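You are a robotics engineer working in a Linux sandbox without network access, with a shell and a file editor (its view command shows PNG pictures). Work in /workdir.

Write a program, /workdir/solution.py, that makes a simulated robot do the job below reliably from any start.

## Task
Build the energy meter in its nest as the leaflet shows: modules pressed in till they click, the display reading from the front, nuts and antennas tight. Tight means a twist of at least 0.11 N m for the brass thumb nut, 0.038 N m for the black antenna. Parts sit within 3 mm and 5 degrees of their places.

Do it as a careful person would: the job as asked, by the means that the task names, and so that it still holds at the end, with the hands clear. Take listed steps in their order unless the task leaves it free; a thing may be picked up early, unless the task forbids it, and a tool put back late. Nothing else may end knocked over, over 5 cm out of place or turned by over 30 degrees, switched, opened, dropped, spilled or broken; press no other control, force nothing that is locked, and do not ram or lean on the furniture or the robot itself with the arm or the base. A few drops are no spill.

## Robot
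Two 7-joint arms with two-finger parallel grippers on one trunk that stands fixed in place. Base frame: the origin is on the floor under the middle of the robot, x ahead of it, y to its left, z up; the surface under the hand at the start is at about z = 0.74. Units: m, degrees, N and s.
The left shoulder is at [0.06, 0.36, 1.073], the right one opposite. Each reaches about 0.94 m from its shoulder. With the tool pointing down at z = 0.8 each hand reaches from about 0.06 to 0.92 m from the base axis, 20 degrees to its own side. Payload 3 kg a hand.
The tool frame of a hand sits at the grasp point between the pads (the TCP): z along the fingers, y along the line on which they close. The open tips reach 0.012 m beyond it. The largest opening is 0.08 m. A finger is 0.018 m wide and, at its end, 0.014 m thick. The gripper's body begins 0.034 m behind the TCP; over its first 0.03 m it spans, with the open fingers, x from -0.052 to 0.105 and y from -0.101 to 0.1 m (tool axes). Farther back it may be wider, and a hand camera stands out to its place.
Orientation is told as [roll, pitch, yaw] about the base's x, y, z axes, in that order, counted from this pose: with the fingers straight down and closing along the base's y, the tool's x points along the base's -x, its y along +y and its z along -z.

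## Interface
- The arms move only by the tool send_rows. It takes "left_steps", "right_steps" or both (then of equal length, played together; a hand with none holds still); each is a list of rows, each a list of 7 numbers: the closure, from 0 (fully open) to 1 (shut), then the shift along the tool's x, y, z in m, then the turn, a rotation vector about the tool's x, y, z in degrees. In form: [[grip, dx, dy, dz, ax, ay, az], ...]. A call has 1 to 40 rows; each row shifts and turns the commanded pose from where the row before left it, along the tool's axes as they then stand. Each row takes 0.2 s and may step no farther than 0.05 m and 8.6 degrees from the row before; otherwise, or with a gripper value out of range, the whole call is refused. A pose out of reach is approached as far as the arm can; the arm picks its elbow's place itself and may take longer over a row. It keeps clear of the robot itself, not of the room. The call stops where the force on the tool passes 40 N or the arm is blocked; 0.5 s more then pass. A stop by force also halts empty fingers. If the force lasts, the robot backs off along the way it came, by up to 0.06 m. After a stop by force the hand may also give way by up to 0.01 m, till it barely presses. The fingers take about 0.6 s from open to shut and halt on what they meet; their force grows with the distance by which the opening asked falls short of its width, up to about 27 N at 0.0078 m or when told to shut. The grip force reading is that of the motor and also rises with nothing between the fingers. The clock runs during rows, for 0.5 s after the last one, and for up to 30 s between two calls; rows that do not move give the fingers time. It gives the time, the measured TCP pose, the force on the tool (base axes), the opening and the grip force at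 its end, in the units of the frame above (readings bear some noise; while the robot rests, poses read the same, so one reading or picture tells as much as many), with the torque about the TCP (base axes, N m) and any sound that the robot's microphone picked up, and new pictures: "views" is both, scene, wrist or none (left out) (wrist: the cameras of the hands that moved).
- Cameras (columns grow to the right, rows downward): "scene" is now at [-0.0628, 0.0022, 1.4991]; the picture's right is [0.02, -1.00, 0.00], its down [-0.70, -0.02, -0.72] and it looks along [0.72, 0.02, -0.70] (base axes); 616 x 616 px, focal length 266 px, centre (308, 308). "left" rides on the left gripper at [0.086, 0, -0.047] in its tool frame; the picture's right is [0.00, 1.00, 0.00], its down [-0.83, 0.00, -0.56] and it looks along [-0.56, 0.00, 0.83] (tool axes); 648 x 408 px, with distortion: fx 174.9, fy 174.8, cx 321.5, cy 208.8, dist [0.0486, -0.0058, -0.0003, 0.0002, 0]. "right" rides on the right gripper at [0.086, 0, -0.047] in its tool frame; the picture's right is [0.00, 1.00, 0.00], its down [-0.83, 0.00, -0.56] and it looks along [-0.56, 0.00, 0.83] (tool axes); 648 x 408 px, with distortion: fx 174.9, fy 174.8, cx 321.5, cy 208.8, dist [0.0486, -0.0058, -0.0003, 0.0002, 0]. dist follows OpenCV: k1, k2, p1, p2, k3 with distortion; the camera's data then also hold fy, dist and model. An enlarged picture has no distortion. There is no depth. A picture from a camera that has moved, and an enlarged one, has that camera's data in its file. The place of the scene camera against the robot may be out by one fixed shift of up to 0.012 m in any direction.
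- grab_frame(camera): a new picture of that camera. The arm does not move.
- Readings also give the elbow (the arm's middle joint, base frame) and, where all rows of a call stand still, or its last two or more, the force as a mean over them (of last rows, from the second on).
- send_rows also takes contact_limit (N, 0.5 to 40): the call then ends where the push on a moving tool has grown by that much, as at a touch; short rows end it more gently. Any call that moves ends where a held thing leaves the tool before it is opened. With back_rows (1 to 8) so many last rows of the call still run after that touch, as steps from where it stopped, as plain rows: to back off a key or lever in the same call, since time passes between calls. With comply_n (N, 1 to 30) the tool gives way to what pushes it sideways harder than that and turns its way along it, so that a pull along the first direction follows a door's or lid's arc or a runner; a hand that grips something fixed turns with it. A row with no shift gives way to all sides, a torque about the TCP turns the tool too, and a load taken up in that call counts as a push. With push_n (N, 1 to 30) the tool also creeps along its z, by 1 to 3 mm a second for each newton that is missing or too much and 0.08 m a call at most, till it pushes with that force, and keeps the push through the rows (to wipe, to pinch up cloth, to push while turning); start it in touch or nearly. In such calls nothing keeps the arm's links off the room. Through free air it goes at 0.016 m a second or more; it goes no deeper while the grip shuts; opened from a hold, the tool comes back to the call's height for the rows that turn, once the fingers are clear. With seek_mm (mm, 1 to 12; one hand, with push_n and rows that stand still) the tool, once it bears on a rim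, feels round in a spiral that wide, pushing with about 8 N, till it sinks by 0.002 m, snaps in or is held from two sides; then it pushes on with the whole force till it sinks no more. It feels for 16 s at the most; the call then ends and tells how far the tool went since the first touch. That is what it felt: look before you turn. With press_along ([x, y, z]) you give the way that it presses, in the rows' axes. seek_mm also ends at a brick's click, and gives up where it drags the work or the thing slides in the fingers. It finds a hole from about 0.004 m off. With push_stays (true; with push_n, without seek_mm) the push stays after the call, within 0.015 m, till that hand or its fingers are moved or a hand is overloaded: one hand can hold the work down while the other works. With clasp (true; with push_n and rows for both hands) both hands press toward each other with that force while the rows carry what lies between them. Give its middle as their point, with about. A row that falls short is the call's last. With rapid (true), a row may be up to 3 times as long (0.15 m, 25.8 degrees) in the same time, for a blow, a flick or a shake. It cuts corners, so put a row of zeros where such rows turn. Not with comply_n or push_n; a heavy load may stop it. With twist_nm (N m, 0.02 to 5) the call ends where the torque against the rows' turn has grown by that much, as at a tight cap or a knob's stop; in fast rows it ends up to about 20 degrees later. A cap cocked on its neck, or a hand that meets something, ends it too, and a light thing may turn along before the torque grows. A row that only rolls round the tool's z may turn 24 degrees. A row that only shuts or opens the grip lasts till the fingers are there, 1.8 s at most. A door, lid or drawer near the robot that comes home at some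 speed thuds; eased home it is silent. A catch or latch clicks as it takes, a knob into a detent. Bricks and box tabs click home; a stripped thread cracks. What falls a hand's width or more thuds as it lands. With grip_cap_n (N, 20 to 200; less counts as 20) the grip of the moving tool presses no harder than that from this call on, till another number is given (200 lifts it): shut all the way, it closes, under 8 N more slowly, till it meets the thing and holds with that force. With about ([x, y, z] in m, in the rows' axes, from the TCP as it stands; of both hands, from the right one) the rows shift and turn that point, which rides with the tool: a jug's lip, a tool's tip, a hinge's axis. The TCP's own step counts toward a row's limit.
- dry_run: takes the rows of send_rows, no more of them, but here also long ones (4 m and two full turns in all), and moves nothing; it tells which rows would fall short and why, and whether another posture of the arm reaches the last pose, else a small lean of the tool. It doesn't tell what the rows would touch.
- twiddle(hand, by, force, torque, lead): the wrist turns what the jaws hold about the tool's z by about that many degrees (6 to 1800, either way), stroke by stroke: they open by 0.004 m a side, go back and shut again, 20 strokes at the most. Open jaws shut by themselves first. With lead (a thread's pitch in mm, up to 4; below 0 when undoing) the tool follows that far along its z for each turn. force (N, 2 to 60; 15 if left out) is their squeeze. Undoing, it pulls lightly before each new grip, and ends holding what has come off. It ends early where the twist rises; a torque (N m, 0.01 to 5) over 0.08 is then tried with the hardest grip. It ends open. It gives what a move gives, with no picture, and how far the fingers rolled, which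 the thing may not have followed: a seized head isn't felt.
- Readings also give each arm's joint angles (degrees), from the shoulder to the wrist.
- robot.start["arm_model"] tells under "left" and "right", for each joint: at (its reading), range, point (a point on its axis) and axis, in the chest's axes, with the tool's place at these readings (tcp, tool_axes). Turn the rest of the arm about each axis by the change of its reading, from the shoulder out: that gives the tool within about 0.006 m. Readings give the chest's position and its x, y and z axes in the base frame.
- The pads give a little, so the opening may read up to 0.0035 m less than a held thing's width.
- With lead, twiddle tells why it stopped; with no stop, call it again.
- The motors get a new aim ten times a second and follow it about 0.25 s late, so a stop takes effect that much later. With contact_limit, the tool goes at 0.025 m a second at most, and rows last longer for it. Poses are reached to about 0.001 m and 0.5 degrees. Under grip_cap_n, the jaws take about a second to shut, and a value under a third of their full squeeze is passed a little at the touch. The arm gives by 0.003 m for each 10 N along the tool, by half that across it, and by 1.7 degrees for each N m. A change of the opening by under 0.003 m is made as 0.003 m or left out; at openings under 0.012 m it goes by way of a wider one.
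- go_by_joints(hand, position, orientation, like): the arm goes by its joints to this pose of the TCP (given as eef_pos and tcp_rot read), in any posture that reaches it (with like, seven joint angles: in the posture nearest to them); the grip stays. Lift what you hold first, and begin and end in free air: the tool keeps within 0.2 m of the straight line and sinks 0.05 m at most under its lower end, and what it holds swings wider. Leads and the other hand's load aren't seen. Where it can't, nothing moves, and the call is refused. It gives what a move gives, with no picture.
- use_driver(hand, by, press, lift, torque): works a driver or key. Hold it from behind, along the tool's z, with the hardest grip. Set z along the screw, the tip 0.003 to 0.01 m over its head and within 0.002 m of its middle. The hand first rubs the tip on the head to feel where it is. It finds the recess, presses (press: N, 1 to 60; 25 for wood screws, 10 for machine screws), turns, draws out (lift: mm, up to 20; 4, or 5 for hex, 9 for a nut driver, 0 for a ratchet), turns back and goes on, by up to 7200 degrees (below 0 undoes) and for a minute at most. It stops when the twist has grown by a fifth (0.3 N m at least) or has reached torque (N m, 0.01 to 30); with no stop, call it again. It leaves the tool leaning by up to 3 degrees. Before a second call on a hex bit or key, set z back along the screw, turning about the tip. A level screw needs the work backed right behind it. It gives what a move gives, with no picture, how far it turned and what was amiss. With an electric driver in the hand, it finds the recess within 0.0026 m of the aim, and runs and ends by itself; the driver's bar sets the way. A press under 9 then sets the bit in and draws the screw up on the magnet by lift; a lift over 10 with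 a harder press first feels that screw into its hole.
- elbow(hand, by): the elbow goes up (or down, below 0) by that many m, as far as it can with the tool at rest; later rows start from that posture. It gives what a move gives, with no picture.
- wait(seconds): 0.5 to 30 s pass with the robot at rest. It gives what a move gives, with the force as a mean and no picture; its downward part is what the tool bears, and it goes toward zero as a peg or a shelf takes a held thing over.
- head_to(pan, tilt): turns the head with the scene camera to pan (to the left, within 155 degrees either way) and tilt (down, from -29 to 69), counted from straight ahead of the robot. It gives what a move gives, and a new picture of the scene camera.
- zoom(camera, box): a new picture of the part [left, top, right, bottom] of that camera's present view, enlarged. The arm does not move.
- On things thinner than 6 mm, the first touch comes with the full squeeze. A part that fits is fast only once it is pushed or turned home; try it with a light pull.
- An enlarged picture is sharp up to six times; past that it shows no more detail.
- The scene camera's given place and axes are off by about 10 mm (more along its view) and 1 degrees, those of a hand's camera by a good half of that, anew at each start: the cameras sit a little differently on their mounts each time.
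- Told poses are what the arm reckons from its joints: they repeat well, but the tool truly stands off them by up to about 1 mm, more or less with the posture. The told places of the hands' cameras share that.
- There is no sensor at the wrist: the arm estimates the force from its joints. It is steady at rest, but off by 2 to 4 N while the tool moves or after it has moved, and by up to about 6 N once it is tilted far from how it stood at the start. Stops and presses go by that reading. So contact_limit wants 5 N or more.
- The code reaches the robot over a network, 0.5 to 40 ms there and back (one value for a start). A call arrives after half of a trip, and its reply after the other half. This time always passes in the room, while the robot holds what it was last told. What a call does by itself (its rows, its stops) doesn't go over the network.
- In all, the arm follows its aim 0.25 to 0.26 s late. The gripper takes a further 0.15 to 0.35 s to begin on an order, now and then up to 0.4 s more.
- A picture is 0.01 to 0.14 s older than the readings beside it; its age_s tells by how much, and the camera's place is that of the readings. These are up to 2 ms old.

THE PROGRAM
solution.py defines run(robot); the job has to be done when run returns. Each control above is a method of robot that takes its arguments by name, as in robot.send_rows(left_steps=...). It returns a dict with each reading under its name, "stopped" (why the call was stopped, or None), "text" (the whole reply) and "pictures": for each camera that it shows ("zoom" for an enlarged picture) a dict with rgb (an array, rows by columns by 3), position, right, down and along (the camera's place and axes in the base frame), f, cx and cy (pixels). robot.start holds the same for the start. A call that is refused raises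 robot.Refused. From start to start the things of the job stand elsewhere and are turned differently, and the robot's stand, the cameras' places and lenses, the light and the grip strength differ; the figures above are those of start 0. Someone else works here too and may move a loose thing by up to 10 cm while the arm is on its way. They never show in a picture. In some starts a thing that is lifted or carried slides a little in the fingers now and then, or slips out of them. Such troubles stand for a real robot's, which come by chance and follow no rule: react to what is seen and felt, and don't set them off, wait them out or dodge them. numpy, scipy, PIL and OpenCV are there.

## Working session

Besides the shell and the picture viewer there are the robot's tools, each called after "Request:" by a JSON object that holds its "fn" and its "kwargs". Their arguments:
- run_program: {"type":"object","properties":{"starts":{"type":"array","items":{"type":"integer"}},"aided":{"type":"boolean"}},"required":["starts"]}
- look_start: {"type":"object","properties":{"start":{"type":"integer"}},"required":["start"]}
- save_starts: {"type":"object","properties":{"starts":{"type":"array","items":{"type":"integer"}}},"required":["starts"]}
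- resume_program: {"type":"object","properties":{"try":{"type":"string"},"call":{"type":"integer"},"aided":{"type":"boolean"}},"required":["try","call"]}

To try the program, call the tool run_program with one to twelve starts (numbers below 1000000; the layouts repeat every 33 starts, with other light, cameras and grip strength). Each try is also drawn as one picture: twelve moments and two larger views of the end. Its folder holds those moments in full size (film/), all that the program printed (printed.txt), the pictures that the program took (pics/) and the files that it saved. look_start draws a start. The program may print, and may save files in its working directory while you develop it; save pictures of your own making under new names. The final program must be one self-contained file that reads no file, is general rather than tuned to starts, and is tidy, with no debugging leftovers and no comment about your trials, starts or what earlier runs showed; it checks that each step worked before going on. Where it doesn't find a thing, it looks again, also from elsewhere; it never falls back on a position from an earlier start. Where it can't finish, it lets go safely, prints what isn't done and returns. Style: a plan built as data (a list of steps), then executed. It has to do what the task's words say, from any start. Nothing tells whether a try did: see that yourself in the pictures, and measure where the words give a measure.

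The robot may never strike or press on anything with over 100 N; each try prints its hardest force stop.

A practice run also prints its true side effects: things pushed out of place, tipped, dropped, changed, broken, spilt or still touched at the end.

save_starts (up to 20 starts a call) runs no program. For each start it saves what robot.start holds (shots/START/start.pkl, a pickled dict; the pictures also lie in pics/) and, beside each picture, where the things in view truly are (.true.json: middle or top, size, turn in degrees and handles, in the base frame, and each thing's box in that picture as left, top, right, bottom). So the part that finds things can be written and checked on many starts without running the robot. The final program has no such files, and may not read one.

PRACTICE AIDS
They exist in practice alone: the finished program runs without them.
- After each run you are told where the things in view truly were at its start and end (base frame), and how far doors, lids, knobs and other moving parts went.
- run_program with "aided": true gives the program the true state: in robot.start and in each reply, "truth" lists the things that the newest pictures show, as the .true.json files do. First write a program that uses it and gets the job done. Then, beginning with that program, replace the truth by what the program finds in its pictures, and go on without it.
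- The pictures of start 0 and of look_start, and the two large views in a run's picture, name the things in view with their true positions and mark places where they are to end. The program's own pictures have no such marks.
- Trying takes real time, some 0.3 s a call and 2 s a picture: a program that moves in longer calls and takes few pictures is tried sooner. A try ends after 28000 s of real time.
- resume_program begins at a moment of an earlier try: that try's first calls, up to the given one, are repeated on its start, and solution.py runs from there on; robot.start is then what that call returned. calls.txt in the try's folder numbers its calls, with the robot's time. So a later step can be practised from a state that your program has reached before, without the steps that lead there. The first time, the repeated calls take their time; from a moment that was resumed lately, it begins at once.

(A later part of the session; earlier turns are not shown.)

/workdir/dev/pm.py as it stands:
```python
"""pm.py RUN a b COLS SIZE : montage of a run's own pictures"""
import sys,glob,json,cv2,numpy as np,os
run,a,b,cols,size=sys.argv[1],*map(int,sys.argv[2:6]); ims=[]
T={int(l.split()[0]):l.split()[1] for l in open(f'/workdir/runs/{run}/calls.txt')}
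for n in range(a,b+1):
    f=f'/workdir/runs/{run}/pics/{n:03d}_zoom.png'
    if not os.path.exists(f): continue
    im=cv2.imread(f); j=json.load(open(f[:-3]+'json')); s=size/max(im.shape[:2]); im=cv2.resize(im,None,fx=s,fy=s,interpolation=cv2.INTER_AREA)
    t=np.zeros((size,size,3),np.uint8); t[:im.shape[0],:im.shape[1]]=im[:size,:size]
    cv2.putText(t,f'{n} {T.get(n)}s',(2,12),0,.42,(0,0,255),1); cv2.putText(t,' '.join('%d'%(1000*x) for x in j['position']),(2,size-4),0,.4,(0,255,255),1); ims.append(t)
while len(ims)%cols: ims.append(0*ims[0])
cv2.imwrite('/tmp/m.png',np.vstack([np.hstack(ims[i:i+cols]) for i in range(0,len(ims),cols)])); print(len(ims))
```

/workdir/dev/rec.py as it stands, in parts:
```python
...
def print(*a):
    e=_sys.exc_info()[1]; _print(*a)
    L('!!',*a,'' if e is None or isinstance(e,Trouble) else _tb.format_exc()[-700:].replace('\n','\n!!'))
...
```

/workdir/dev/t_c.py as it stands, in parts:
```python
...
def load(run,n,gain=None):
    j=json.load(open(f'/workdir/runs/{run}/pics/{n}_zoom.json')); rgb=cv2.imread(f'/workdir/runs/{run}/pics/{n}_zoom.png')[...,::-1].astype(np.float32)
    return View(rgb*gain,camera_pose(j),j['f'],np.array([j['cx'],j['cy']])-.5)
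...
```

Request:
{"fn": "run_program", "kwargs": {"starts": [6601,6603,6605,6606,6609,6616,6617,6624,6625,6627,6629,6630]}}

```text
start 6601: the program ran to its end; ended at 2193 s after 923 calls; force stops 0; side effects: none; picture: runs/032_start6601/film.png
truly, at the start (base frame, m): green power board middle [0.499, 0.176, 0.754], turned -142.0 degrees; purple logic board middle [0.569, 0.393, 0.759], turned -27.0 degrees; white meter cover middle [0.446, 0.001, 0.749], turned 99.0 degrees; cream spacer middle [0.8, 0.104, 0.752], turned 51.0 degrees; cream spacer middle [0.674, -0.17, 0.76], turned 63.0 degrees; cream spacer middle [0.448, -0.11, 0.752], turned -143.0 degrees; cream spacer middle [0.637, -0.057, 0.76], turned -17.0 degrees; black supply module middle [0.747, -0.025, 0.756], turned -90.0 degrees; blue transformer middle [0.771, 0.067, 0.755], turned -98.0 degrees; blue transformer middle [0.754, -0.166, 0.755], turned -105.0 degrees; blue transformer middle [0.855, -0.148, 0.747], turned 61.0 degrees; display module middle [0.678, -0.033, 0.754], turned 81.0 degrees; brown radio module middle [0.68, -0.115, 0.754], turned -90.0 degrees; brass thumb nut middle [0.56, -0.015, 0.754], turned -90.0 degrees; brass thumb nut middle [0.547, -0.052, 0.754], turned 65.0 degrees; brass thumb nut middle [0.56, -0.119, 0.754], turned -90.0 degrees
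truly, at the end (base frame, m): green power board middle [0.644, 0.139, 0.77], turned -90.0 degrees; purple logic board middle [0.644, 0.139, 0.794], turned -90.0 degrees; white meter cover middle [0.643, 0.154, 0.798], turned -90.0 degrees; cream spacer middle [0.666, 0.09, 0.775], turned -130.0 degrees; cream spacer middle [0.623, 0.09, 0.775], turned -127.0 degrees; cream spacer middle [0.623, 0.219, 0.775], turned -108.0 degrees; black supply module middle [0.644, 0.193, 0.772], turned -90.0 degrees; blue transformer middle [0.644, 0.161, 0.773], turned -90.0 degrees; blue transformer middle [0.644, 0.137, 0.773], turned -90.0 degrees; display module middle [0.644, 0.187, 0.796], turned -90.0 degrees; brown radio module middle [0.644, 0.117, 0.796], turned -90.0 degrees; brass thumb nut middle [0.665, 0.22, 0.813], turned 127.0 degrees; brass thumb nut middle [0.623, 0.22, 0.813], turned 167.0 degrees; brass thumb nut middle [0.665, 0.09, 0.813], turned 17.0 degrees; brass thumb nut middle [0.623, 0.09, 0.813], turned -31.0 degrees; black antenna middle [0.662, 0.061, 0.831], turned -53.0 degrees
The meter is built.

start 6603: the program ran to its end; ended at 2240 s after 957 calls; force stops 0; side effects: none; picture: runs/032_start6603/film.png
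truly, at the start (base frame, m): green power board middle [0.736, 0.371, 0.765], turned -93.0 degrees; purple logic board middle [0.647, 0.32, 0.763], turned -90.0 degrees; white meter cover middle [0.515, 0.207, 0.753], turned 139.0 degrees; cream spacer middle [0.835, -0.201, 0.752], turned -120.0 degrees; cream spacer middle [0.396, -0.195, 0.752], turned -133.0 degrees; cream spacer middle [0.817, -0.244, 0.752], turned 87.0 degrees; cream spacer middle [0.65, -0.258, 0.76], turned -71.0 degrees; black supply module middle [0.747, -0.075, 0.756], turned -90.0 degrees; blue transformer middle [0.594, -0.133, 0.755], turned 104.0 degrees; blue transformer middle [0.634, -0.214, 0.755], turned -177.0 degrees; blue transformer middle [0.782, -0.196, 0.755], turned 10.0 degrees; display module middle [0.68, -0.095, 0.754], turned -90.0 degrees; brown radio module middle [0.691, -0.179, 0.754], turned 162.0 degrees; brass thumb nut middle [0.56, -0.065, 0.754], turned -90.0 degrees; brass thumb nut middle [0.56, -0.117, 0.754], turned -90.0 degrees; brass thumb nut middle [0.56, -0.169, 0.754], turned -90.0 degrees
truly, at the end (base frame, m): green power board middle [0.644, 0.091, 0.77], turned -90.0 degrees; purple logic board middle [0.645, 0.091, 0.794], turned -90.0 degrees; white meter cover middle [0.645, 0.106, 0.798], turned -90.0 degrees; cream spacer middle [0.666, 0.17, 0.775], turned -45.0 degrees; cream spacer middle [0.624, 0.041, 0.775], turned 21.0 degrees; cream spacer middle [0.665, 0.04, 0.775], turned -94.0 degrees; cream spacer middle [0.623, 0.17, 0.775], turned -163.0 degrees; black supply module middle [0.644, 0.145, 0.772], turned -90.0 degrees; blue transformer middle [0.644, 0.113, 0.773], turned 90.0 degrees; blue transformer middle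 [0.644, 0.089, 0.773], turned 90.0 degrees; blue transformer middle [0.644, 0.065, 0.773], turned 90.0 degrees; display module middle [0.645, 0.139, 0.796], turned -90.0 degrees; brown radio module middle [0.645, 0.069, 0.796], turned -89.0 degrees; brass thumb nut middle [0.665, 0.171, 0.813], turned -6.0 degrees; brass thumb nut middle [0.623, 0.171, 0.813], turned -164.0 degrees; brass thumb nut middle [0.665, 0.041, 0.813], turned 15.0 degrees
The meter is built.

start 6605: the program ran to its end; ended at 2292 s after 998 calls; force stops 0; side effects: none; picture: runs/032_start6605/film.png
truly, at the start (base frame, m): green power board middle [0.735, 0.27, 0.765], turned -90.0 degrees; purple logic board middle [0.647, 0.27, 0.763], turned -90.0 degrees; white meter cover middle [0.469, 0.239, 0.753], turned 38.0 degrees; cream spacer middle [0.76, -0.044, 0.76], turned -87.0 degrees; cream spacer middle [0.737, -0.214, 0.76], turned -91.0 degrees; cream spacer middle [0.741, -0.171, 0.76], turned 127.0 degrees; cream spacer middle [0.65, -0.238, 0.76], turned -96.0 degrees; black supply module middle [0.748, -0.106, 0.756], turned 9.0 degrees; blue transformer middle [0.797, -0.042, 0.751], turned 0.0 degrees; blue transformer middle [0.872, -0.229, 0.747], turned 85.0 degrees; blue transformer middle [0.8, -0.127, 0.747], turned 172.0 degrees; display module middle [0.68, -0.145, 0.754], turned -90.0 degrees; brown radio module middle [0.68, -0.215, 0.754], turned -90.0 degrees; brass thumb nut middle [0.56, -0.115, 0.754], turned -90.0 degrees; brass thumb nut middle [0.56, -0.167, 0.754], turned -90.0 degrees; brass thumb nut middle [0.56, -0.219, 0.754], turned -90.0 degrees
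truly, at the end (base frame, m): green power board middle [0.645, 0.04, 0.77], turned -90.0 degrees; purple logic board middle [0.644, 0.04, 0.794], turned -90.0 degrees; white meter cover middle [0.645, 0.054, 0.798], turned -90.0 degrees; cream spacer middle [0.665, 0.12, 0.775], turned -70.0 degrees; cream spacer middle [0.666, -0.01, 0.775], turned -17.0 degrees; cream spacer middle [0.624, 0.12, 0.775], turned 80.0 degrees; cream spacer middle [0.624, -0.01, 0.775], turned -67.0 degrees; black supply module middle [0.645, 0.094, 0.772], turned -90.0 degrees; blue transformer middle [0.645, 0.062, 0.773], turned -90.0 degrees; blue transformer middle [0.645, 0.014, 0.773], turned -90.0 degrees; blue transformer middle [0.645, 0.038, 0.773], turned -90.0 degrees; display module middle [0.644, 0.088, 0.796], turned -90.0 degrees; brown radio module middle [0.644, 0.018, 0.796], turned -89.0 degrees; brass thumb nut middle [0.665, 0.12, 0.813], turned -141.0 degrees; brass thumb nut middle [0.623, 0.12, 0.813], turned 25.0 degrees; brass thumb nut middle [0.665, -0.01, 0.813], turned 61.0 degrees
lay spacer: the spacer is not where it was seen
lay cover: the cover has been moved
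The meter is built.

start 6606: the program ran to its end; ended at 2501 s after 1098 calls; force stops 0; side effects: none; picture: runs/032_start6606/film.png
truly, at the start (base frame, m): green power board middle [0.573, 0.306, 0.756], turned 47.0 degrees; purple logic board middle [0.785, 0.281, 0.763], turned -115.0 degrees; white meter cover middle [0.563, 0.023, 0.753], turned 113.0 degrees; cream spacer middle [0.505, -0.123, 0.752], turned 164.0 degrees; cream spacer middle [0.438, -0.272, 0.752], turned 174.0 degrees; cream spacer middle [0.846, 0.033, 0.752], turned 38.0 degrees; cream spacer middle [0.867, -0.263, 0.752], turned -29.0 degrees; black supply module middle [0.797, -0.125, 0.756], turned -90.0 degrees; blue transformer middle [0.797, -0.09, 0.755], turned 166.0 degrees; blue transformer middle [0.701, -0.191, 0.755], turned 1.0 degrees; blue transformer middle [0.827, -0.045, 0.755], turned 17.0 degrees; display module middle [0.73, -0.145, 0.754], turned -90.0 degrees; brown radio module middle [0.743, -0.203, 0.754], turned -52.0 degrees; brass thumb nut middle [0.61, -0.115, 0.754], turned -90.0 degrees; brass thumb nut middle [0.63, -0.173, 0.754], turned -171.0 degrees; brass thumb nut middle [0.61, -0.219, 0.754], turned -90.0 degrees
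truly, at the end (base frame, m): green power board middle [0.695, 0.04, 0.77], turned -90.0 degrees; purple logic board middle [0.695, 0.04, 0.794], turned -90.0 degrees; white meter cover middle [0.694, 0.055, 0.798], turned -90.0 degrees; cream spacer middle [0.674, 0.12, 0.775], turned -75.0 degrees; cream spacer middle [0.674, -0.011, 0.775], turned 145.0 degrees; cream spacer middle [0.716, 0.12, 0.776], turned -8.0 degrees; cream spacer middle [0.715, -0.011, 0.775], turned 150.0 degrees; black supply module middle [0.695, 0.094, 0.772], turned -90.0 degrees; blue transformer middle [0.695, 0.014, 0.773], turned 90.0 degrees; blue transformer middle [0.695, 0.038, 0.773], turned 90.0 degrees; blue transformer middle [0.695, 0.062, 0.773], turned 90.0 degrees; display module middle [0.695, 0.088, 0.796], turned -90.0 degrees; brown radio module middle [0.695, 0.018, 0.796], turned -90.0 degrees; brass thumb nut middle [0.715, 0.119, 0.813], turned 116.0 degrees; brass thumb nut middle [0.673, 0.12, 0.813], turned 84.0 degrees; brass thumb nut middle [0.715, -0.011, 0.813], turned 179.0 degrees
press supply module: the right arm was stopped: stopped in row 21 (right hand): the held thing left the tool; the commanded pose is now the measured one
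lay spacer: the spacer is not where it was seen
The meter is built.

start 6609: the program ran to its end; ended at 2436 s after 1084 calls; force stops 0; side effects: none; picture: runs/032_start6609/film.png
truly, at the start (base frame, m): green power board middle [0.714, 0.286, 0.765], turned 54.0 degrees; purple logic board middle [0.538, 0.3, 0.754], turned -84.0 degrees; white meter cover middle [0.505, 0.064, 0.753], turned 83.0 degrees; cream spacer middle [0.903, -0.19, 0.752], turned 146.0 degrees; cream spacer middle [0.763, -0.322, 0.746], turned -1.0 degrees; cream spacer middle [0.867, -0.286, 0.752], turned 125.0 degrees; cream spacer middle [0.764, -0.234, 0.76], turned 2.0 degrees; black supply module middle [0.747, -0.125, 0.756], turned -90.0 degrees; blue transformer middle [0.861, -0.169, 0.747], turned -154.0 degrees; blue transformer middle [0.495, -0.244, 0.747], turned -32.0 degrees; blue transformer middle [0.678, -0.254, 0.755], turned 114.0 degrees; display module middle [0.68, -0.145, 0.754], turned -90.0 degrees; brown radio module middle [0.68, -0.215, 0.754], turned -90.0 degrees; brass thumb nut middle [0.543, -0.108, 0.754], turned 56.0 degrees; brass thumb nut middle [0.56, -0.167, 0.754], turned -90.0 degrees; brass thumb nut middle [0.56, -0.219, 0.754], turned -90.0 degrees
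truly, at the end (base frame, m): green power board middle [0.644, 0.04, 0.77], turned -90.0 degrees; purple logic board middle [0.644, 0.039, 0.794], turned -90.0 degrees; white meter cover middle [0.644, 0.055, 0.798], turned -90.0 degrees; cream spacer middle [0.624, 0.119, 0.775], turned 130.0 degrees; cream spacer middle [0.665, -0.01, 0.776], turned -99.0 degrees; cream spacer middle [0.623, -0.011, 0.775], turned -12.0 degrees; cream spacer middle [0.666, 0.119, 0.775], turned -17.0 degrees; black supply module middle [0.644, 0.094, 0.772], turned -90.0 degrees; blue transformer middle [0.644, 0.038, 0.773], turned -90.0 degrees; blue transformer middle [0.644, 0.014, 0.773], turned 90.0 degrees; blue transformer middle [0.644, 0.062, 0.773], turned 90.0 degrees; display module middle [0.644, 0.087, 0.796], turned -90.0 degrees; brown radio module middle [0.644, 0.017, 0.796], turned -90.0 degrees; brass thumb nut middle [0.666, 0.12, 0.813], turned -40.0 degrees; brass thumb nut middle [0.624, 0.12, 0.813], turned -50.0 degrees; brass thumb nut middle [0.666, -0.01, 0.813], turned 84.0 degrees
The meter is built.

start 6616: the program ran to its end; ended at 2302 s after 1014 calls; force stops 0; side effects: none; picture: runs/032_start6616/film.png
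truly, at the start (base frame, m): green power board middle [0.735, 0.27, 0.765], turned -90.0 degrees; purple logic board middle [0.494, 0.091, 0.752], turned 0.0 degrees; white meter cover middle [0.427, 0.258, 0.749], turned 65.0 degrees; cream spacer middle [0.825, -0.232, 0.752], turned 170.0 degrees; cream spacer middle [0.717, -0.212, 0.76], turned 31.0 degrees; cream spacer middle [0.798, -0.073, 0.746], turned 88.0 degrees; cream spacer middle [0.774, -0.3, 0.76], turned -71.0 degrees; black supply module middle [0.747, -0.125, 0.756], turned -90.0 degrees; blue transformer middle [0.638, -0.325, 0.747], turned -171.0 degrees; blue transformer middle [0.443, -0.129, 0.747], turned 173.0 degrees; blue transformer middle [0.698, -0.287, 0.755], turned -169.0 degrees; display module middle [0.663, -0.133, 0.754], turned 112.0 degrees; brown radio module middle [0.68, -0.215, 0.754], turned -90.0 degrees; brass thumb nut middle [0.56, -0.115, 0.754], turned -90.0 degrees; brass thumb nut middle [0.542, -0.16, 0.754], turned 81.0 degrees; brass thumb nut middle [0.56, -0.219, 0.754], turned -90.0 degrees
truly, at the end (base frame, m): green power board middle [0.644, 0.04, 0.77], turned -90.0 degrees; purple logic board middle [0.644, 0.04, 0.794], turned -90.0 degrees; white meter cover middle [0.645, 0.056, 0.798], turned -90.0 degrees; cream spacer middle [0.665, -0.01, 0.776], turned 170.0 degrees; cream spacer middle [0.624, 0.12, 0.775], turned -24.0 degrees; cream spacer middle [0.666, 0.121, 0.775], turned -82.0 degrees; cream spacer middle [0.624, -0.01, 0.775], turned -175.0 degrees; black supply module middle [0.644, 0.094, 0.772], turned -90.0 degrees; blue transformer middle [0.644, 0.014, 0.773], turned 90.0 degrees; blue transformer middle [0.644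, 0.062, 0.773], turned -90.0 degrees; blue transformer middle [0.644, 0.038, 0.773], turned -90.0 degrees; display module middle [0.644, 0.088, 0.796], turned -90.0 degrees; brown radio module middle [0.644, 0.018, 0.796], turned -90.0 degrees; brass thumb nut middle [0.666, 0.12, 0.813], turned -141.0 degrees; brass thumb nut middle [0.624, 0.12, 0.813], turned -11.0 degrees; brass thumb nut middle [0.666, -0.01, 0.813], turned 66.0 degrees
The meter is built.

start 6617: the program ran to its end; ended at 2273 s after 996 calls; force stops 0; side effects: none; picture: runs/032_start6617/film.png
truly, at the start (base frame, m): green power board middle [0.735, 0.27, 0.765], turned -90.0 degrees; purple logic board middle [0.647, 0.27, 0.763], turned -90.0 degrees; white meter cover middle [0.493, 0.313, 0.753], turned 1.0 degrees; cream spacer middle [0.665, -0.282, 0.76], turned 114.0 degrees; cream spacer middle [0.799, -0.07, 0.746], turned -97.0 degrees; cream spacer middle [0.37, -0.203, 0.752], turned 133.0 degrees; cream spacer middle [0.398, -0.144, 0.752], turned 157.0 degrees; black supply module middle [0.747, -0.125, 0.756], turned -90.0 degrees; blue transformer middle [0.892, -0.202, 0.747], turned -142.0 degrees; blue transformer middle [0.634, -0.131, 0.755], turned 136.0 degrees; blue transformer middle [0.774, -0.228, 0.755], turned 175.0 degrees; display module middle [0.68, -0.145, 0.754], turned -90.0 degrees; brown radio module middle [0.68, -0.215, 0.754], turned -90.0 degrees; brass thumb nut middle [0.56, -0.115, 0.754], turned -90.0 degrees; brass thumb nut middle [0.56, -0.167, 0.754], turned -90.0 degrees; brass thumb nut middle [0.572, -0.23, 0.754], turned -104.0 degrees
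truly, at the end (base frame, m): green power board middle [0.644, 0.039, 0.77], turned -90.0 degrees; purple logic board middle [0.645, 0.039, 0.794], turned -90.0 degrees; white meter cover middle [0.645, 0.055, 0.798], turned -90.0 degrees; cream spacer middle [0.666, -0.01, 0.775], turned -77.0 degrees; cream spacer middle [0.666, 0.12, 0.775], turned 21.0 degrees; cream spacer middle [0.624, -0.01, 0.775], turned -92.0 degrees; cream spacer middle [0.623, 0.12, 0.775], turned 129.0 degrees; black supply module middle [0.645, 0.093, 0.772], turned -90.0 degrees; blue transformer middle [0.644, 0.013, 0.773], turned 90.0 degrees; blue transformer middle [0.644, 0.061, 0.773], turned 90.0 degrees; blue transformer middle [0.644, 0.037, 0.773], turned -90.0 degrees; display module middle [0.645, 0.087, 0.796], turned -90.0 degrees; brown radio module middle [0.645, 0.017, 0.796], turned -90.0 degrees; brass thumb nut middle [0.665, 0.119, 0.813], turned -87.0 degrees; brass thumb nut middle [0.623, 0.119, 0.813], turned 16.0 degrees; brass thumb nut middle [0.665, -0.011, 0.813], turned 113.0 degrees
lay spacer: the spacer is not where it was seen
The meter is built.

start 6624: the program ran to its end; ended at 2648 s after 1170 calls; force stops 0; side effects: none; picture: runs/032_start6624/film.png
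truly, at the start (base frame, m): green power board middle [0.522, 0.213, 0.748], turned 77.0 degrees; purple logic board middle [0.697, 0.27, 0.763], turned -90.0 degrees; white meter cover middle [0.509, -0.044, 0.749], turned -103.0 degrees; cream spacer middle [0.865, -0.223, 0.752], turned -27.0 degrees; cream spacer middle [0.677, -0.322, 0.752], turned -28.0 degrees; cream spacer middle [0.495, -0.241, 0.752], turned -78.0 degrees; cream spacer middle [0.827, -0.062, 0.76], turned -82.0 degrees; black supply module middle [0.797, -0.125, 0.756], turned -90.0 degrees; blue transformer middle [0.706, -0.283, 0.755], turned -138.0 degrees; blue transformer middle [0.823, -0.322, 0.751], turned -71.0 degrees; blue transformer middle [0.887, -0.301, 0.747], turned -7.0 degrees; display module middle [0.711, -0.162, 0.754], turned -64.0 degrees; brown radio module middle [0.73, -0.215, 0.754], turned -90.0 degrees; brass thumb nut middle [0.61, -0.115, 0.754], turned -90.0 degrees; brass thumb nut middle [0.61, -0.167, 0.754], turned -90.0 degrees; brass thumb nut middle [0.61, -0.219, 0.754], turned -90.0 degrees
truly, at the end (base frame, m): green power board middle [0.695, 0.04, 0.77], turned -90.0 degrees; purple logic board middle [0.695, 0.04, 0.794], turned -90.0 degrees; white meter cover middle [0.695, 0.055, 0.798], turned -90.0 degrees; cream spacer middle [0.674, 0.121, 0.775], turned 136.0 degrees; cream spacer middle [0.674, -0.01, 0.775], turned -40.0 degrees; cream spacer middle [0.715, -0.009, 0.775], turned -137.0 degrees; cream spacer middle [0.715, 0.12, 0.775], turned -121.0 degrees; black supply module middle [0.695, 0.094, 0.772], turned -90.0 degrees; blue transformer middle [0.695, 0.062, 0.773], turned -90.0 degrees; blue transformer middle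 [0.695, 0.038, 0.773], turned -89.0 degrees; blue transformer middle [0.695, 0.014, 0.773], turned -90.0 degrees; display module middle [0.695, 0.088, 0.796], turned -90.0 degrees; brown radio module middle [0.695, 0.018, 0.796], turned -90.0 degrees; brass thumb nut middle [0.715, 0.12, 0.813], turned 150.0 degrees; brass thumb nut middle [0.673, 0.12, 0.813], turned -5.0 degrees; brass thumb nut middle [0.715, -0.01, 0.813], turned -22.0 degrees
lay power board: the power board has been moved
press transformer: the fingers do not get down to the transformer
press transformer: no hand gets at the transformer where it was
The meter is built.

start 6625: the program ran to its end; ended at 1278 s after 841 calls; force stops 0; side effects: none; picture: runs/032_start6625/film.png
truly, at the start (base frame, m): green power board middle [0.735, 0.37, 0.765], turned -90.0 degrees; purple logic board middle [0.46, 0.336, 0.751], turned -15.0 degrees; white meter cover middle [0.495, 0.118, 0.753], turned 82.0 degrees; cream spacer middle [0.775, 0.203, 0.76], turned 11.0 degrees; cream spacer middle [0.911, -0.106, 0.752], turned 129.0 degrees; cream spacer middle [0.356, -0.12, 0.752], turned -128.0 degrees; cream spacer middle [0.749, 0.01, 0.76], turned 139.0 degrees; black supply module middle [0.758, -0.042, 0.756], turned 176.0 degrees; blue transformer middle [0.667, -0.174, 0.755], turned 146.0 degrees; blue transformer middle [0.799, 0.171, 0.751], turned 0.0 degrees; blue transformer middle [0.52, -0.196, 0.753], turned -180.0 degrees; display module middle [0.697, -0.037, 0.754], turned 127.0 degrees; brown radio module middle [0.697, -0.111, 0.754], turned -130.0 degrees; brass thumb nut middle [0.56, -0.015, 0.754], turned -90.0 degrees; brass thumb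 nut middle [0.568, -0.06, 0.754], turned 52.0 degrees; brass thumb nut middle [0.56, -0.119, 0.754], turned -90.0 degrees
truly, at the end (base frame, m): green power board middle [0.646, 0.142, 0.77], turned -90.0 degrees; purple logic board middle [0.459, 0.336, 0.751], turned -15.0 degrees; white meter cover middle [0.495, 0.118, 0.753], turned 82.0 degrees; cream spacer middle [0.667, 0.221, 0.776], turned -95.0 degrees; cream spacer middle [0.625, 0.09, 0.776], turned -119.0 degrees; cream spacer middle [0.666, 0.09, 0.776], turned -113.0 degrees; cream spacer middle [0.625, 0.221, 0.776], turned 49.0 degrees; black supply module middle [0.646, 0.196, 0.772], turned -90.0 degrees; blue transformer middle [0.646, 0.14, 0.773], turned 90.0 degrees; blue transformer middle [0.646, 0.164, 0.773], turned -91.0 degrees; blue transformer middle [0.646, 0.116, 0.773], turned -90.0 degrees; display module middle [0.697, -0.037, 0.754], turned 127.0 degrees; brown radio module middle [0.697, -0.111, 0.754], turned -130.0 degrees; brass thumb nut middle [0.56, -0.015, 0.754], turned -90.0 degrees; brass thumb nut middle [0.568, -0.06, 0.754], turned 52.0 degrees; brass thumb nut middle [0.56, -0.119, 0.754], turned -90.0 degrees
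press transformer: the fingers do not get down to the transformer
lay spacer: the antenna does not get behind the part
lay spacer: no hand gets at the spacer where it was
lay logic board: no hand gets at the logic board where it was
lay logic board: no hand gets at the logic board where it was
lay logic board: no hand gets at the logic board where it was
lay logic board: no hand gets at the logic board where it was
lay logic board: no hand gets at the logic board where it was
lay logic board: no hand gets at the logic board where it was
lay logic board: no hand gets at the logic board where it was
lay logic board: no hand gets at the logic board where it was
lay logic board: no hand gets at the logic board where it was
lay logic board: no hand gets at the logic board where it was
lay logic board: no hand gets at the logic board where it was
lay logic board: no hand gets at the logic board where it was
lay logic board: no hand gets at the logic board where it was
lay logic board: no hand gets at the logic board where it was
Not done: lay logic board, press display, press radio module, lay cover, screw thumb nut, screw thumb nut, screw thumb nut, screw thumb nut, screw antenna, screw antenna

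start 6627: the program ran to its end; ended at 2479 s after 1053 calls; force stops 0; side effects: none; picture: runs/032_start6627/film.png
truly, at the start (base frame, m): green power board middle [0.728, 0.231, 0.765], turned 95.0 degrees; purple logic board middle [0.647, 0.27, 0.763], turned -90.0 degrees; white meter cover middle [0.482, 0.205, 0.753], turned 41.0 degrees; cream spacer middle [0.862, -0.29, 0.752], turned 37.0 degrees; cream spacer middle [0.824, -0.212, 0.752], turned 118.0 degrees; cream spacer middle [0.484, -0.282, 0.752], turned -15.0 degrees; cream spacer middle [0.757, -0.238, 0.76], turned 22.0 degrees; black supply module middle [0.747, -0.125, 0.756], turned -90.0 degrees; blue transformer middle [0.783, -0.06, 0.755], turned 4.0 degrees; blue transformer middle [0.707, -0.326, 0.747], turned 48.0 degrees; blue transformer middle [0.656, -0.276, 0.755], turned 163.0 degrees; display module middle [0.68, -0.145, 0.754], turned -90.0 degrees; brown radio module middle [0.68, -0.215, 0.754], turned -90.0 degrees; brass thumb nut middle [0.568, -0.102, 0.754], turned -154.0 degrees; brass thumb nut middle [0.572, -0.175, 0.754], turned -119.0 degrees; brass thumb nut middle [0.56, -0.219, 0.754], turned -90.0 degrees
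truly, at the end (base frame, m): green power board middle [0.644, 0.039, 0.77], turned -90.0 degrees; purple logic board middle [0.645, 0.039, 0.794], turned -90.0 degrees; white meter cover middle [0.645, 0.055, 0.798], turned -90.0 degrees; cream spacer middle [0.624, -0.01, 0.775], turned -95.0 degrees; cream spacer middle [0.624, 0.119, 0.775], turned 56.0 degrees; cream spacer middle [0.666, -0.01, 0.775], turned -165.0 degrees; cream spacer middle [0.666, 0.12, 0.775], turned 7.0 degrees; black supply module middle [0.644, 0.093, 0.772], turned -90.0 degrees; blue transformer middle [0.644, 0.061, 0.773], turned 90.0 degrees; blue transformer middle [0.644, 0.013, 0.773], turned 91.0 degrees; blue transformer middle [0.644, 0.037, 0.773], turned 90.0 degrees; display module middle [0.645, 0.087, 0.796], turned -90.0 degrees; brown radio module middle [0.645, 0.017, 0.796], turned -90.0 degrees; brass thumb nut middle [0.665, 0.12, 0.813], turned 41.0 degrees; brass thumb nut middle [0.623, 0.119, 0.813], turned 34.0 degrees; brass thumb nut middle [0.665, -0.01, 0.813], turned 178.0 degrees
The meter is built.

start 6629: the program ran to its end; ended at 2424 s after 1057 calls; force stops 0; side effects: none; picture: runs/032_start6629/film.png
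truly, at the start (base frame, m): green power board middle [0.785, 0.32, 0.765], turned -90.0 degrees; purple logic board middle [0.59, 0.311, 0.754], turned 97.0 degrees; white meter cover middle [0.547, 0.129, 0.753], turned 157.0 degrees; cream spacer middle [0.815, 0.025, 0.76], turned -62.0 degrees; cream spacer middle [0.795, -0.216, 0.76], turned -97.0 degrees; cream spacer middle [0.807, -0.009, 0.76], turned -168.0 degrees; cream spacer middle [0.469, -0.068, 0.752], turned 150.0 degrees; black supply module middle [0.797, -0.075, 0.756], turned -90.0 degrees; blue transformer middle [0.562, -0.088, 0.75], turned -168.0 degrees; blue transformer middle [0.778, -0.251, 0.755], turned -128.0 degrees; blue transformer middle [0.846, -0.049, 0.751], turned 0.0 degrees; display module middle [0.73, -0.095, 0.754], turned -90.0 degrees; brown radio module middle [0.73, -0.165, 0.754], turned -90.0 degrees; brass thumb nut middle [0.61, -0.065, 0.754], turned -90.0 degrees; brass thumb nut middle [0.61, -0.117, 0.754], turned -90.0 degrees; brass thumb nut middle [0.61, -0.169, 0.754], turned -90.0 degrees
truly, at the end (base frame, m): green power board middle [0.694, 0.088, 0.77], turned -90.0 degrees; purple logic board middle [0.694, 0.089, 0.794], turned -90.0 degrees; white meter cover middle [0.694, 0.104, 0.798], turned -90.0 degrees; cream spacer middle [0.715, 0.169, 0.775], turned -170.0 degrees; cream spacer middle [0.673, 0.039, 0.775], turned 68.0 degrees; cream spacer middle [0.673, 0.169, 0.775], turned -39.0 degrees; cream spacer middle [0.714, 0.039, 0.775], turned 135.0 degrees; black supply module middle [0.694, 0.142, 0.772], turned -90.0 degrees; blue transformer middle [0.694, 0.086, 0.773], turned -90.0 degrees; blue transformer middle [0.694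, 0.062, 0.773], turned -90.0 degrees; blue transformer middle [0.694, 0.11, 0.773], turned -90.0 degrees; display module middle [0.694, 0.137, 0.796], turned -90.0 degrees; brown radio module middle [0.694, 0.067, 0.796], turned -90.0 degrees; brass thumb nut middle [0.715, 0.169, 0.813], turned 128.0 degrees; brass thumb nut middle [0.673, 0.169, 0.813], turned 160.0 degrees; brass thumb nut middle [0.715, 0.039, 0.813], turned -98.0 degrees
The meter is built.

start 6630: the program ran to its end; ended at 2306 s after 992 calls; force stops 0; side effects: none; picture: runs/032_start6630/film.png
truly, at the start (base frame, m): green power board middle [0.735, 0.32, 0.765], turned -90.0 degrees; purple logic board middle [0.647, 0.32, 0.763], turned -90.0 degrees; white meter cover middle [0.504, 0.267, 0.753], turned -144.0 degrees; cream spacer middle [0.488, -0.114, 0.752], turned -57.0 degrees; cream spacer middle [0.815, -0.165, 0.752], turned 108.0 degrees; cream spacer middle [0.8, -0.04, 0.746], turned -81.0 degrees; cream spacer middle [0.477, -0.261, 0.752], turned 104.0 degrees; black supply module middle [0.747, -0.075, 0.756], turned -90.0 degrees; blue transformer middle [0.602, -0.144, 0.755], turned 179.0 degrees; blue transformer middle [0.356, -0.16, 0.747], turned -52.0 degrees; blue transformer middle [0.699, -0.219, 0.755], turned 134.0 degrees; display module middle [0.68, -0.095, 0.754], turned -90.0 degrees; brown radio module middle [0.699, -0.146, 0.754], turned -31.0 degrees; brass thumb nut middle [0.56, -0.065, 0.754], turned -90.0 degrees; brass thumb nut middle [0.56, -0.117, 0.754], turned -90.0 degrees; brass thumb nut middle [0.56, -0.169, 0.754], turned -90.0 degrees
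truly, at the end (base frame, m): green power board middle [0.644, 0.09, 0.77], turned -89.0 degrees; purple logic board middle [0.645, 0.09, 0.794], turned -90.0 degrees; white meter cover middle [0.644, 0.105, 0.798], turned -90.0 degrees; cream spacer middle [0.623, 0.17, 0.775], turned 164.0 degrees; cream spacer middle [0.666, 0.041, 0.775], turned 110.0 degrees; cream spacer middle [0.665, 0.17, 0.775], turned -82.0 degrees; cream spacer middle [0.623, 0.04, 0.775], turned -149.0 degrees; black supply module middle [0.644, 0.144, 0.772], turned -89.0 degrees; blue transformer middle [0.644, 0.112, 0.773], turned -89.0 degrees; blue transformer middle [0.644, 0.088, 0.773], turned -89.0 degrees; display module middle [0.644, 0.138, 0.796], turned -90.0 degrees; brown radio module middle [0.645, 0.068, 0.796], turned -89.0 degrees; brass thumb nut middle [0.665, 0.17, 0.813], turned 154.0 degrees; brass thumb nut middle [0.623, 0.17, 0.813], turned -119.0 degrees; brass thumb nut middle [0.665, 0.04, 0.813], turned 0.0 degrees; brass thumb nut middle [0.623, 0.04, 0.813], turned 85.0 degrees
lay spacer: the spacer is not where it was seen
The meter is built.
```

```bash
cd /workdir/dev; tail -3 ../runs/032_start6625/calls.txt; ls ../runs/032_start6625/pics | grep png | tail -45 | tr '\n' ' '; python3 pm.py 032_start6625 690 841 5 300
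```

```text
839 1271.4 s zoom
840 1272.3 s dry_run
841 1277.6 s send_rows
600_zoom.png 604_zoom.png 610_zoom.png 619_zoom.png 620_zoom.png 630_zoom.png 638_zoom.png 644_zoom.png 650_zoom.png 657_zoom.png 664_zoom.png 672_zoom.png 679_zoom.png 688_zoom.png 689_zoom.png 699_zoom.png 705_zoom.png 711_zoom.png 717_zoom.png 724_zoom.png 737_zoom.png 746_zoom.png 750_zoom.png 754_zoom.png 758_zoom.png 764_zoom.png 785_zoom.png 792_zoom.png 801_zoom.png 802_zoom.png 812_zoom.png 816_zoom.png 823_zoom.png 829_zoom.png 835_zoom.png 841_zoom.png 847_zoom.png 853_zoom.png 859_zoom.png 865_zoom.png 871_zoom.png 878_zoom.png 884_zoom.png 890_zoom.png 896_zoom.png 25
```

View /tmp/m.png

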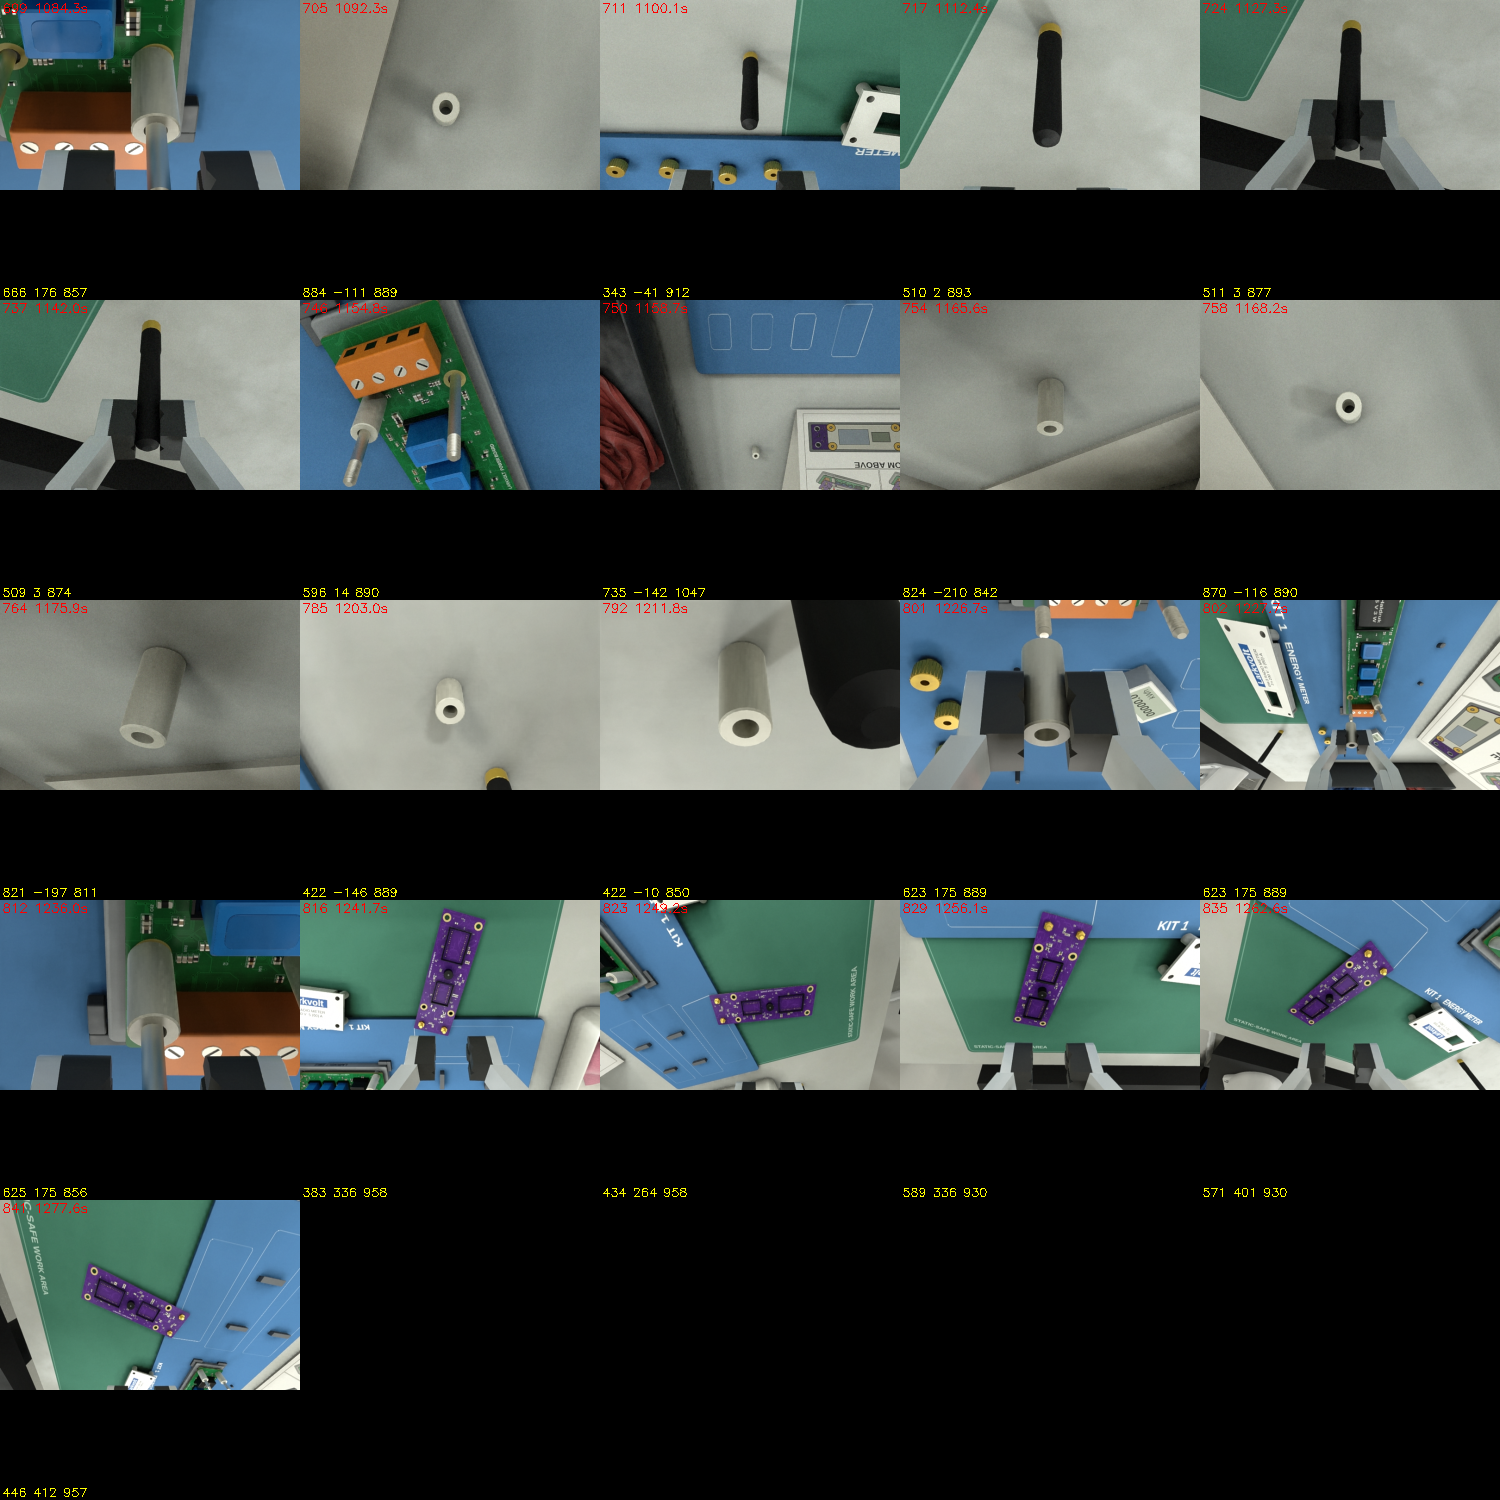

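View /workdir/runs/032_start6625/film.png

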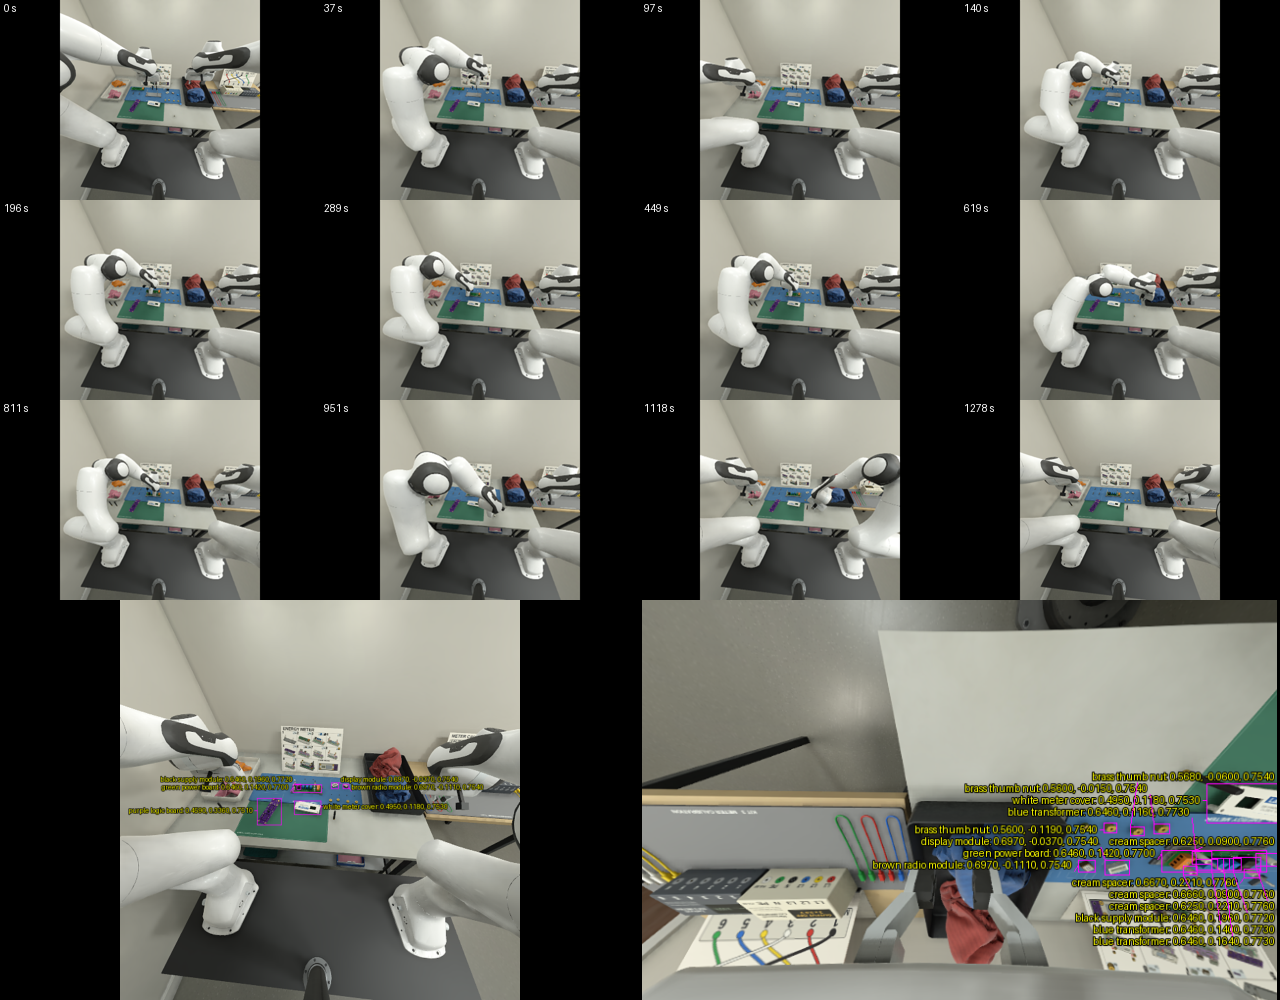

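Request:
{"fn": "save_starts", "kwargs": {"starts": [6625,3325]}}

```text
shots/6625: start.pkl, pics/000_scene.true.json, pics/000_right.true.json, pics/000_left.true.json
shots/3325: start.pkl, pics/000_scene.true.json, pics/000_right.true.json, pics/000_left.true.json
```

```bash
cd /workdir/dev; grep -n -A26 'def strain' src/30_arm.py; cat ../shots/6625/pics/*scene.true.json | python3 -c "
import json,sys
d=json.load(sys.stdin)
for t in (d if isinstance(d,list) else d.get('things',d)): print({k:v for k,v in t.items() if k not in ('box','handles')})" | cut -c1-200 | head -30; python3 -c "
import pickle
for s in (6625,3325,25):
    try:
        st=pickle.load(open(f'/workdir/shots/{s}/start.pkl','rb')); print(s,st['chest position'],st['arm_model']['left']['point'][0])
    except Exception as e: print(s,e)"
```

```text
122:    def strain(self, poses):
123-        """How near each pose of the tool is to the limits of the arm, or to poses that it shuns: 0 at ease, 1 at about the limit."""
124-        span, twist, bend, roll = self.posture(poses)
125-        crowding = np.linalg.norm(poses[:, :2, 3] - self.park[:2, 3] * [1, -1], axis=1)
126-        limits = [(400 - crowding) / 150, (span - 670) / 38, (360 - span) / 90, (32 - bend) / 20, (twist - 70) / 45,
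127-                  (np.abs(roll) - 135) / 22, 0 * span]
128-        for pose in self.shunned:
129-            off = (poses - pose) ** 2
130-            limits.append(1.6 * np.exp(-off[:, :2, 3].sum(1) / 900 - off[:, :3, :3].sum((1, 2)) / 0.6))
131-        return np.max(limits, axis=0)
132-
133-    def unwound(self, pose):
134-        """The tool's place, lean and yaw, the yaw counted so that turning between two of them keeps within the wrist's range."""
135-        out, lean = pose[:3, 3] - self.shoulder, unit(np.cross(pose[:3, 2], UP)) * angle(pose[:3, 2], -UP)
136-        near = np.degrees(np.arctan2(out[1], out[0])) - self.side * (45 + self.posture(pose[None])[3, 0])
137-        return np.r_[pose[:3, 3], lean[:2], near + wrap(heading(spin(-lean) @ pose @ DOWN) - near)]
138-
139-    def between(self, a, b, step):
140-        """Poses from a to b that speed up and slow down, step apart at the most."""
141-        first = self.unwound(a)
142-        change = self.unwound(b) - first
143-        change[5] = wrap(change[5]) if abs(wrap(change[5])) < 12 else change[5]
144-        rows = max(np.linalg.norm(change[:3]) / step, (np.hypot(*change[3:5]) + abs(change[5])) / 8)
145-        if rows <= 1:
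146-            return [b]
147-        index = np.arange(int(np.ceil(rows)) + 2)
148-        speed = np.minimum((np.minimum(index, index[::-1]) + 0.5) / 2, 1.0)
{'name': 'green power board', 'centre': [0.735, 0.37, 0.765], 'size': [0.18, 0.056, 0.017], 'yaw': -90.0, 'tilt': 0, 'foot_top_z': [0.757, 0.774]}
{'name': 'purple logic board', 'centre': [0.46, 0.336, 0.751], 'size': [0.18, 0.056, 0.013], 'yaw': -15.0, 'tilt': 3, 'foot_top_z': [0.74, 0.762]}
{'name': 'white meter cover', 'centre': [0.495, 0.118, 0.753], 'size': [0.146, 0.056, 0.018], 'yaw': 82.0, 'tilt': 7, 'foot_top_z': [0.74, 0.767]}
{'name': 'cream spacer', 'centre': [0.775, 0.203, 0.76], 'size': [0.012, 0.012, 0.024], 'yaw': 11.0, 'tilt': 0, 'foot_top_z': [0.748, 0.772]}
{'name': 'cream spacer', 'centre': [0.911, -0.106, 0.752], 'size': [0.012, 0.012, 0.024], 'yaw': 129.0, 'tilt': 0, 'foot_top_z': [0.74, 0.764]}
{'name': 'cream spacer', 'centre': [0.356, -0.12, 0.752], 'size': [0.012, 0.012, 0.024], 'yaw': -128.0, 'tilt': 0, 'foot_top_z': [0.74, 0.764]}
{'name': 'cream spacer', 'centre': [0.749, 0.01, 0.76], 'size': [0.012, 0.012, 0.024], 'yaw': 139.0, 'tilt': 0, 'foot_top_z': [0.748, 0.772]}
{'name': 'black supply module', 'centre': [0.758, -0.042, 0.756], 'size': [0.022, 0.034, 0.016], 'yaw': 176.0, 'tilt': 0, 'foot_top_z': [0.748, 0.764]}
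{'name': 'blue transformer', 'centre': [0.667, -0.174, 0.755], 'size': [0.014, 0.02, 0.019], 'yaw': 146.0, 'tilt': 90, 'foot_top_z': [0.748, 0.762]}
{'name': 'blue transformer', 'centre': [0.799, 0.171, 0.751], 'size': [0.014, 0.02, 0.019], 'yaw': 0.0, 'tilt': 79, 'foot_top_z': [0.74, 0.762]}
{'name': 'blue transformer', 'centre': [0.52, -0.196, 0.753], 'size': [0.014, 0.02, 0.019], 'yaw': -180.0, 'tilt': 111, 'foot_top_z': [0.74, 0.766]}
{'name': 'display module', 'centre': [0.697, -0.037, 0.754], 'size': [0.04, 0.026, 0.013], 'yaw': 127.0, 'tilt': 0, 'foot_top_z': [0.748, 0.761]}
{'name': 'brown radio module', 'centre': [0.697, -0.111, 0.754], 'size': [0.03, 0.022, 0.013], 'yaw': -130.0, 'tilt': 0, 'foot_top_z': [0.748, 0.761]}
{'name': 'brass thumb nut', 'centre': [0.56, -0.015, 0.754], 'size': [0.018, 0.018, 0.013], 'yaw': -90.0, 'tilt': 0, 'foot_top_z': [0.748, 0.761]}
{'name': 'brass thumb nut', 'centre': [0.568, -0.06, 0.754], 'size': [0.018, 0.018, 0.013], 'yaw': 52.0, 'tilt': 0, 'foot_top_z': [0.748, 0.761]}
{'name': 'brass thumb nut', 'centre': [0.56, -0.119, 0.754], 'size': [0.018, 0.018, 0.013], 'yaw': -90.0, 'tilt': 0, 'foot_top_z': [0.748, 0.761]}
6625 [-0.0001, 0.0, 1.0732] [0.06, 0.36, 0.0]
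3325 [0.0002, 0.0002, 1.0731] [0.06, 0.36, 0.0]
25 [Errno 2] No such file or directory: '/workdir/shots/25/start.pkl'
```

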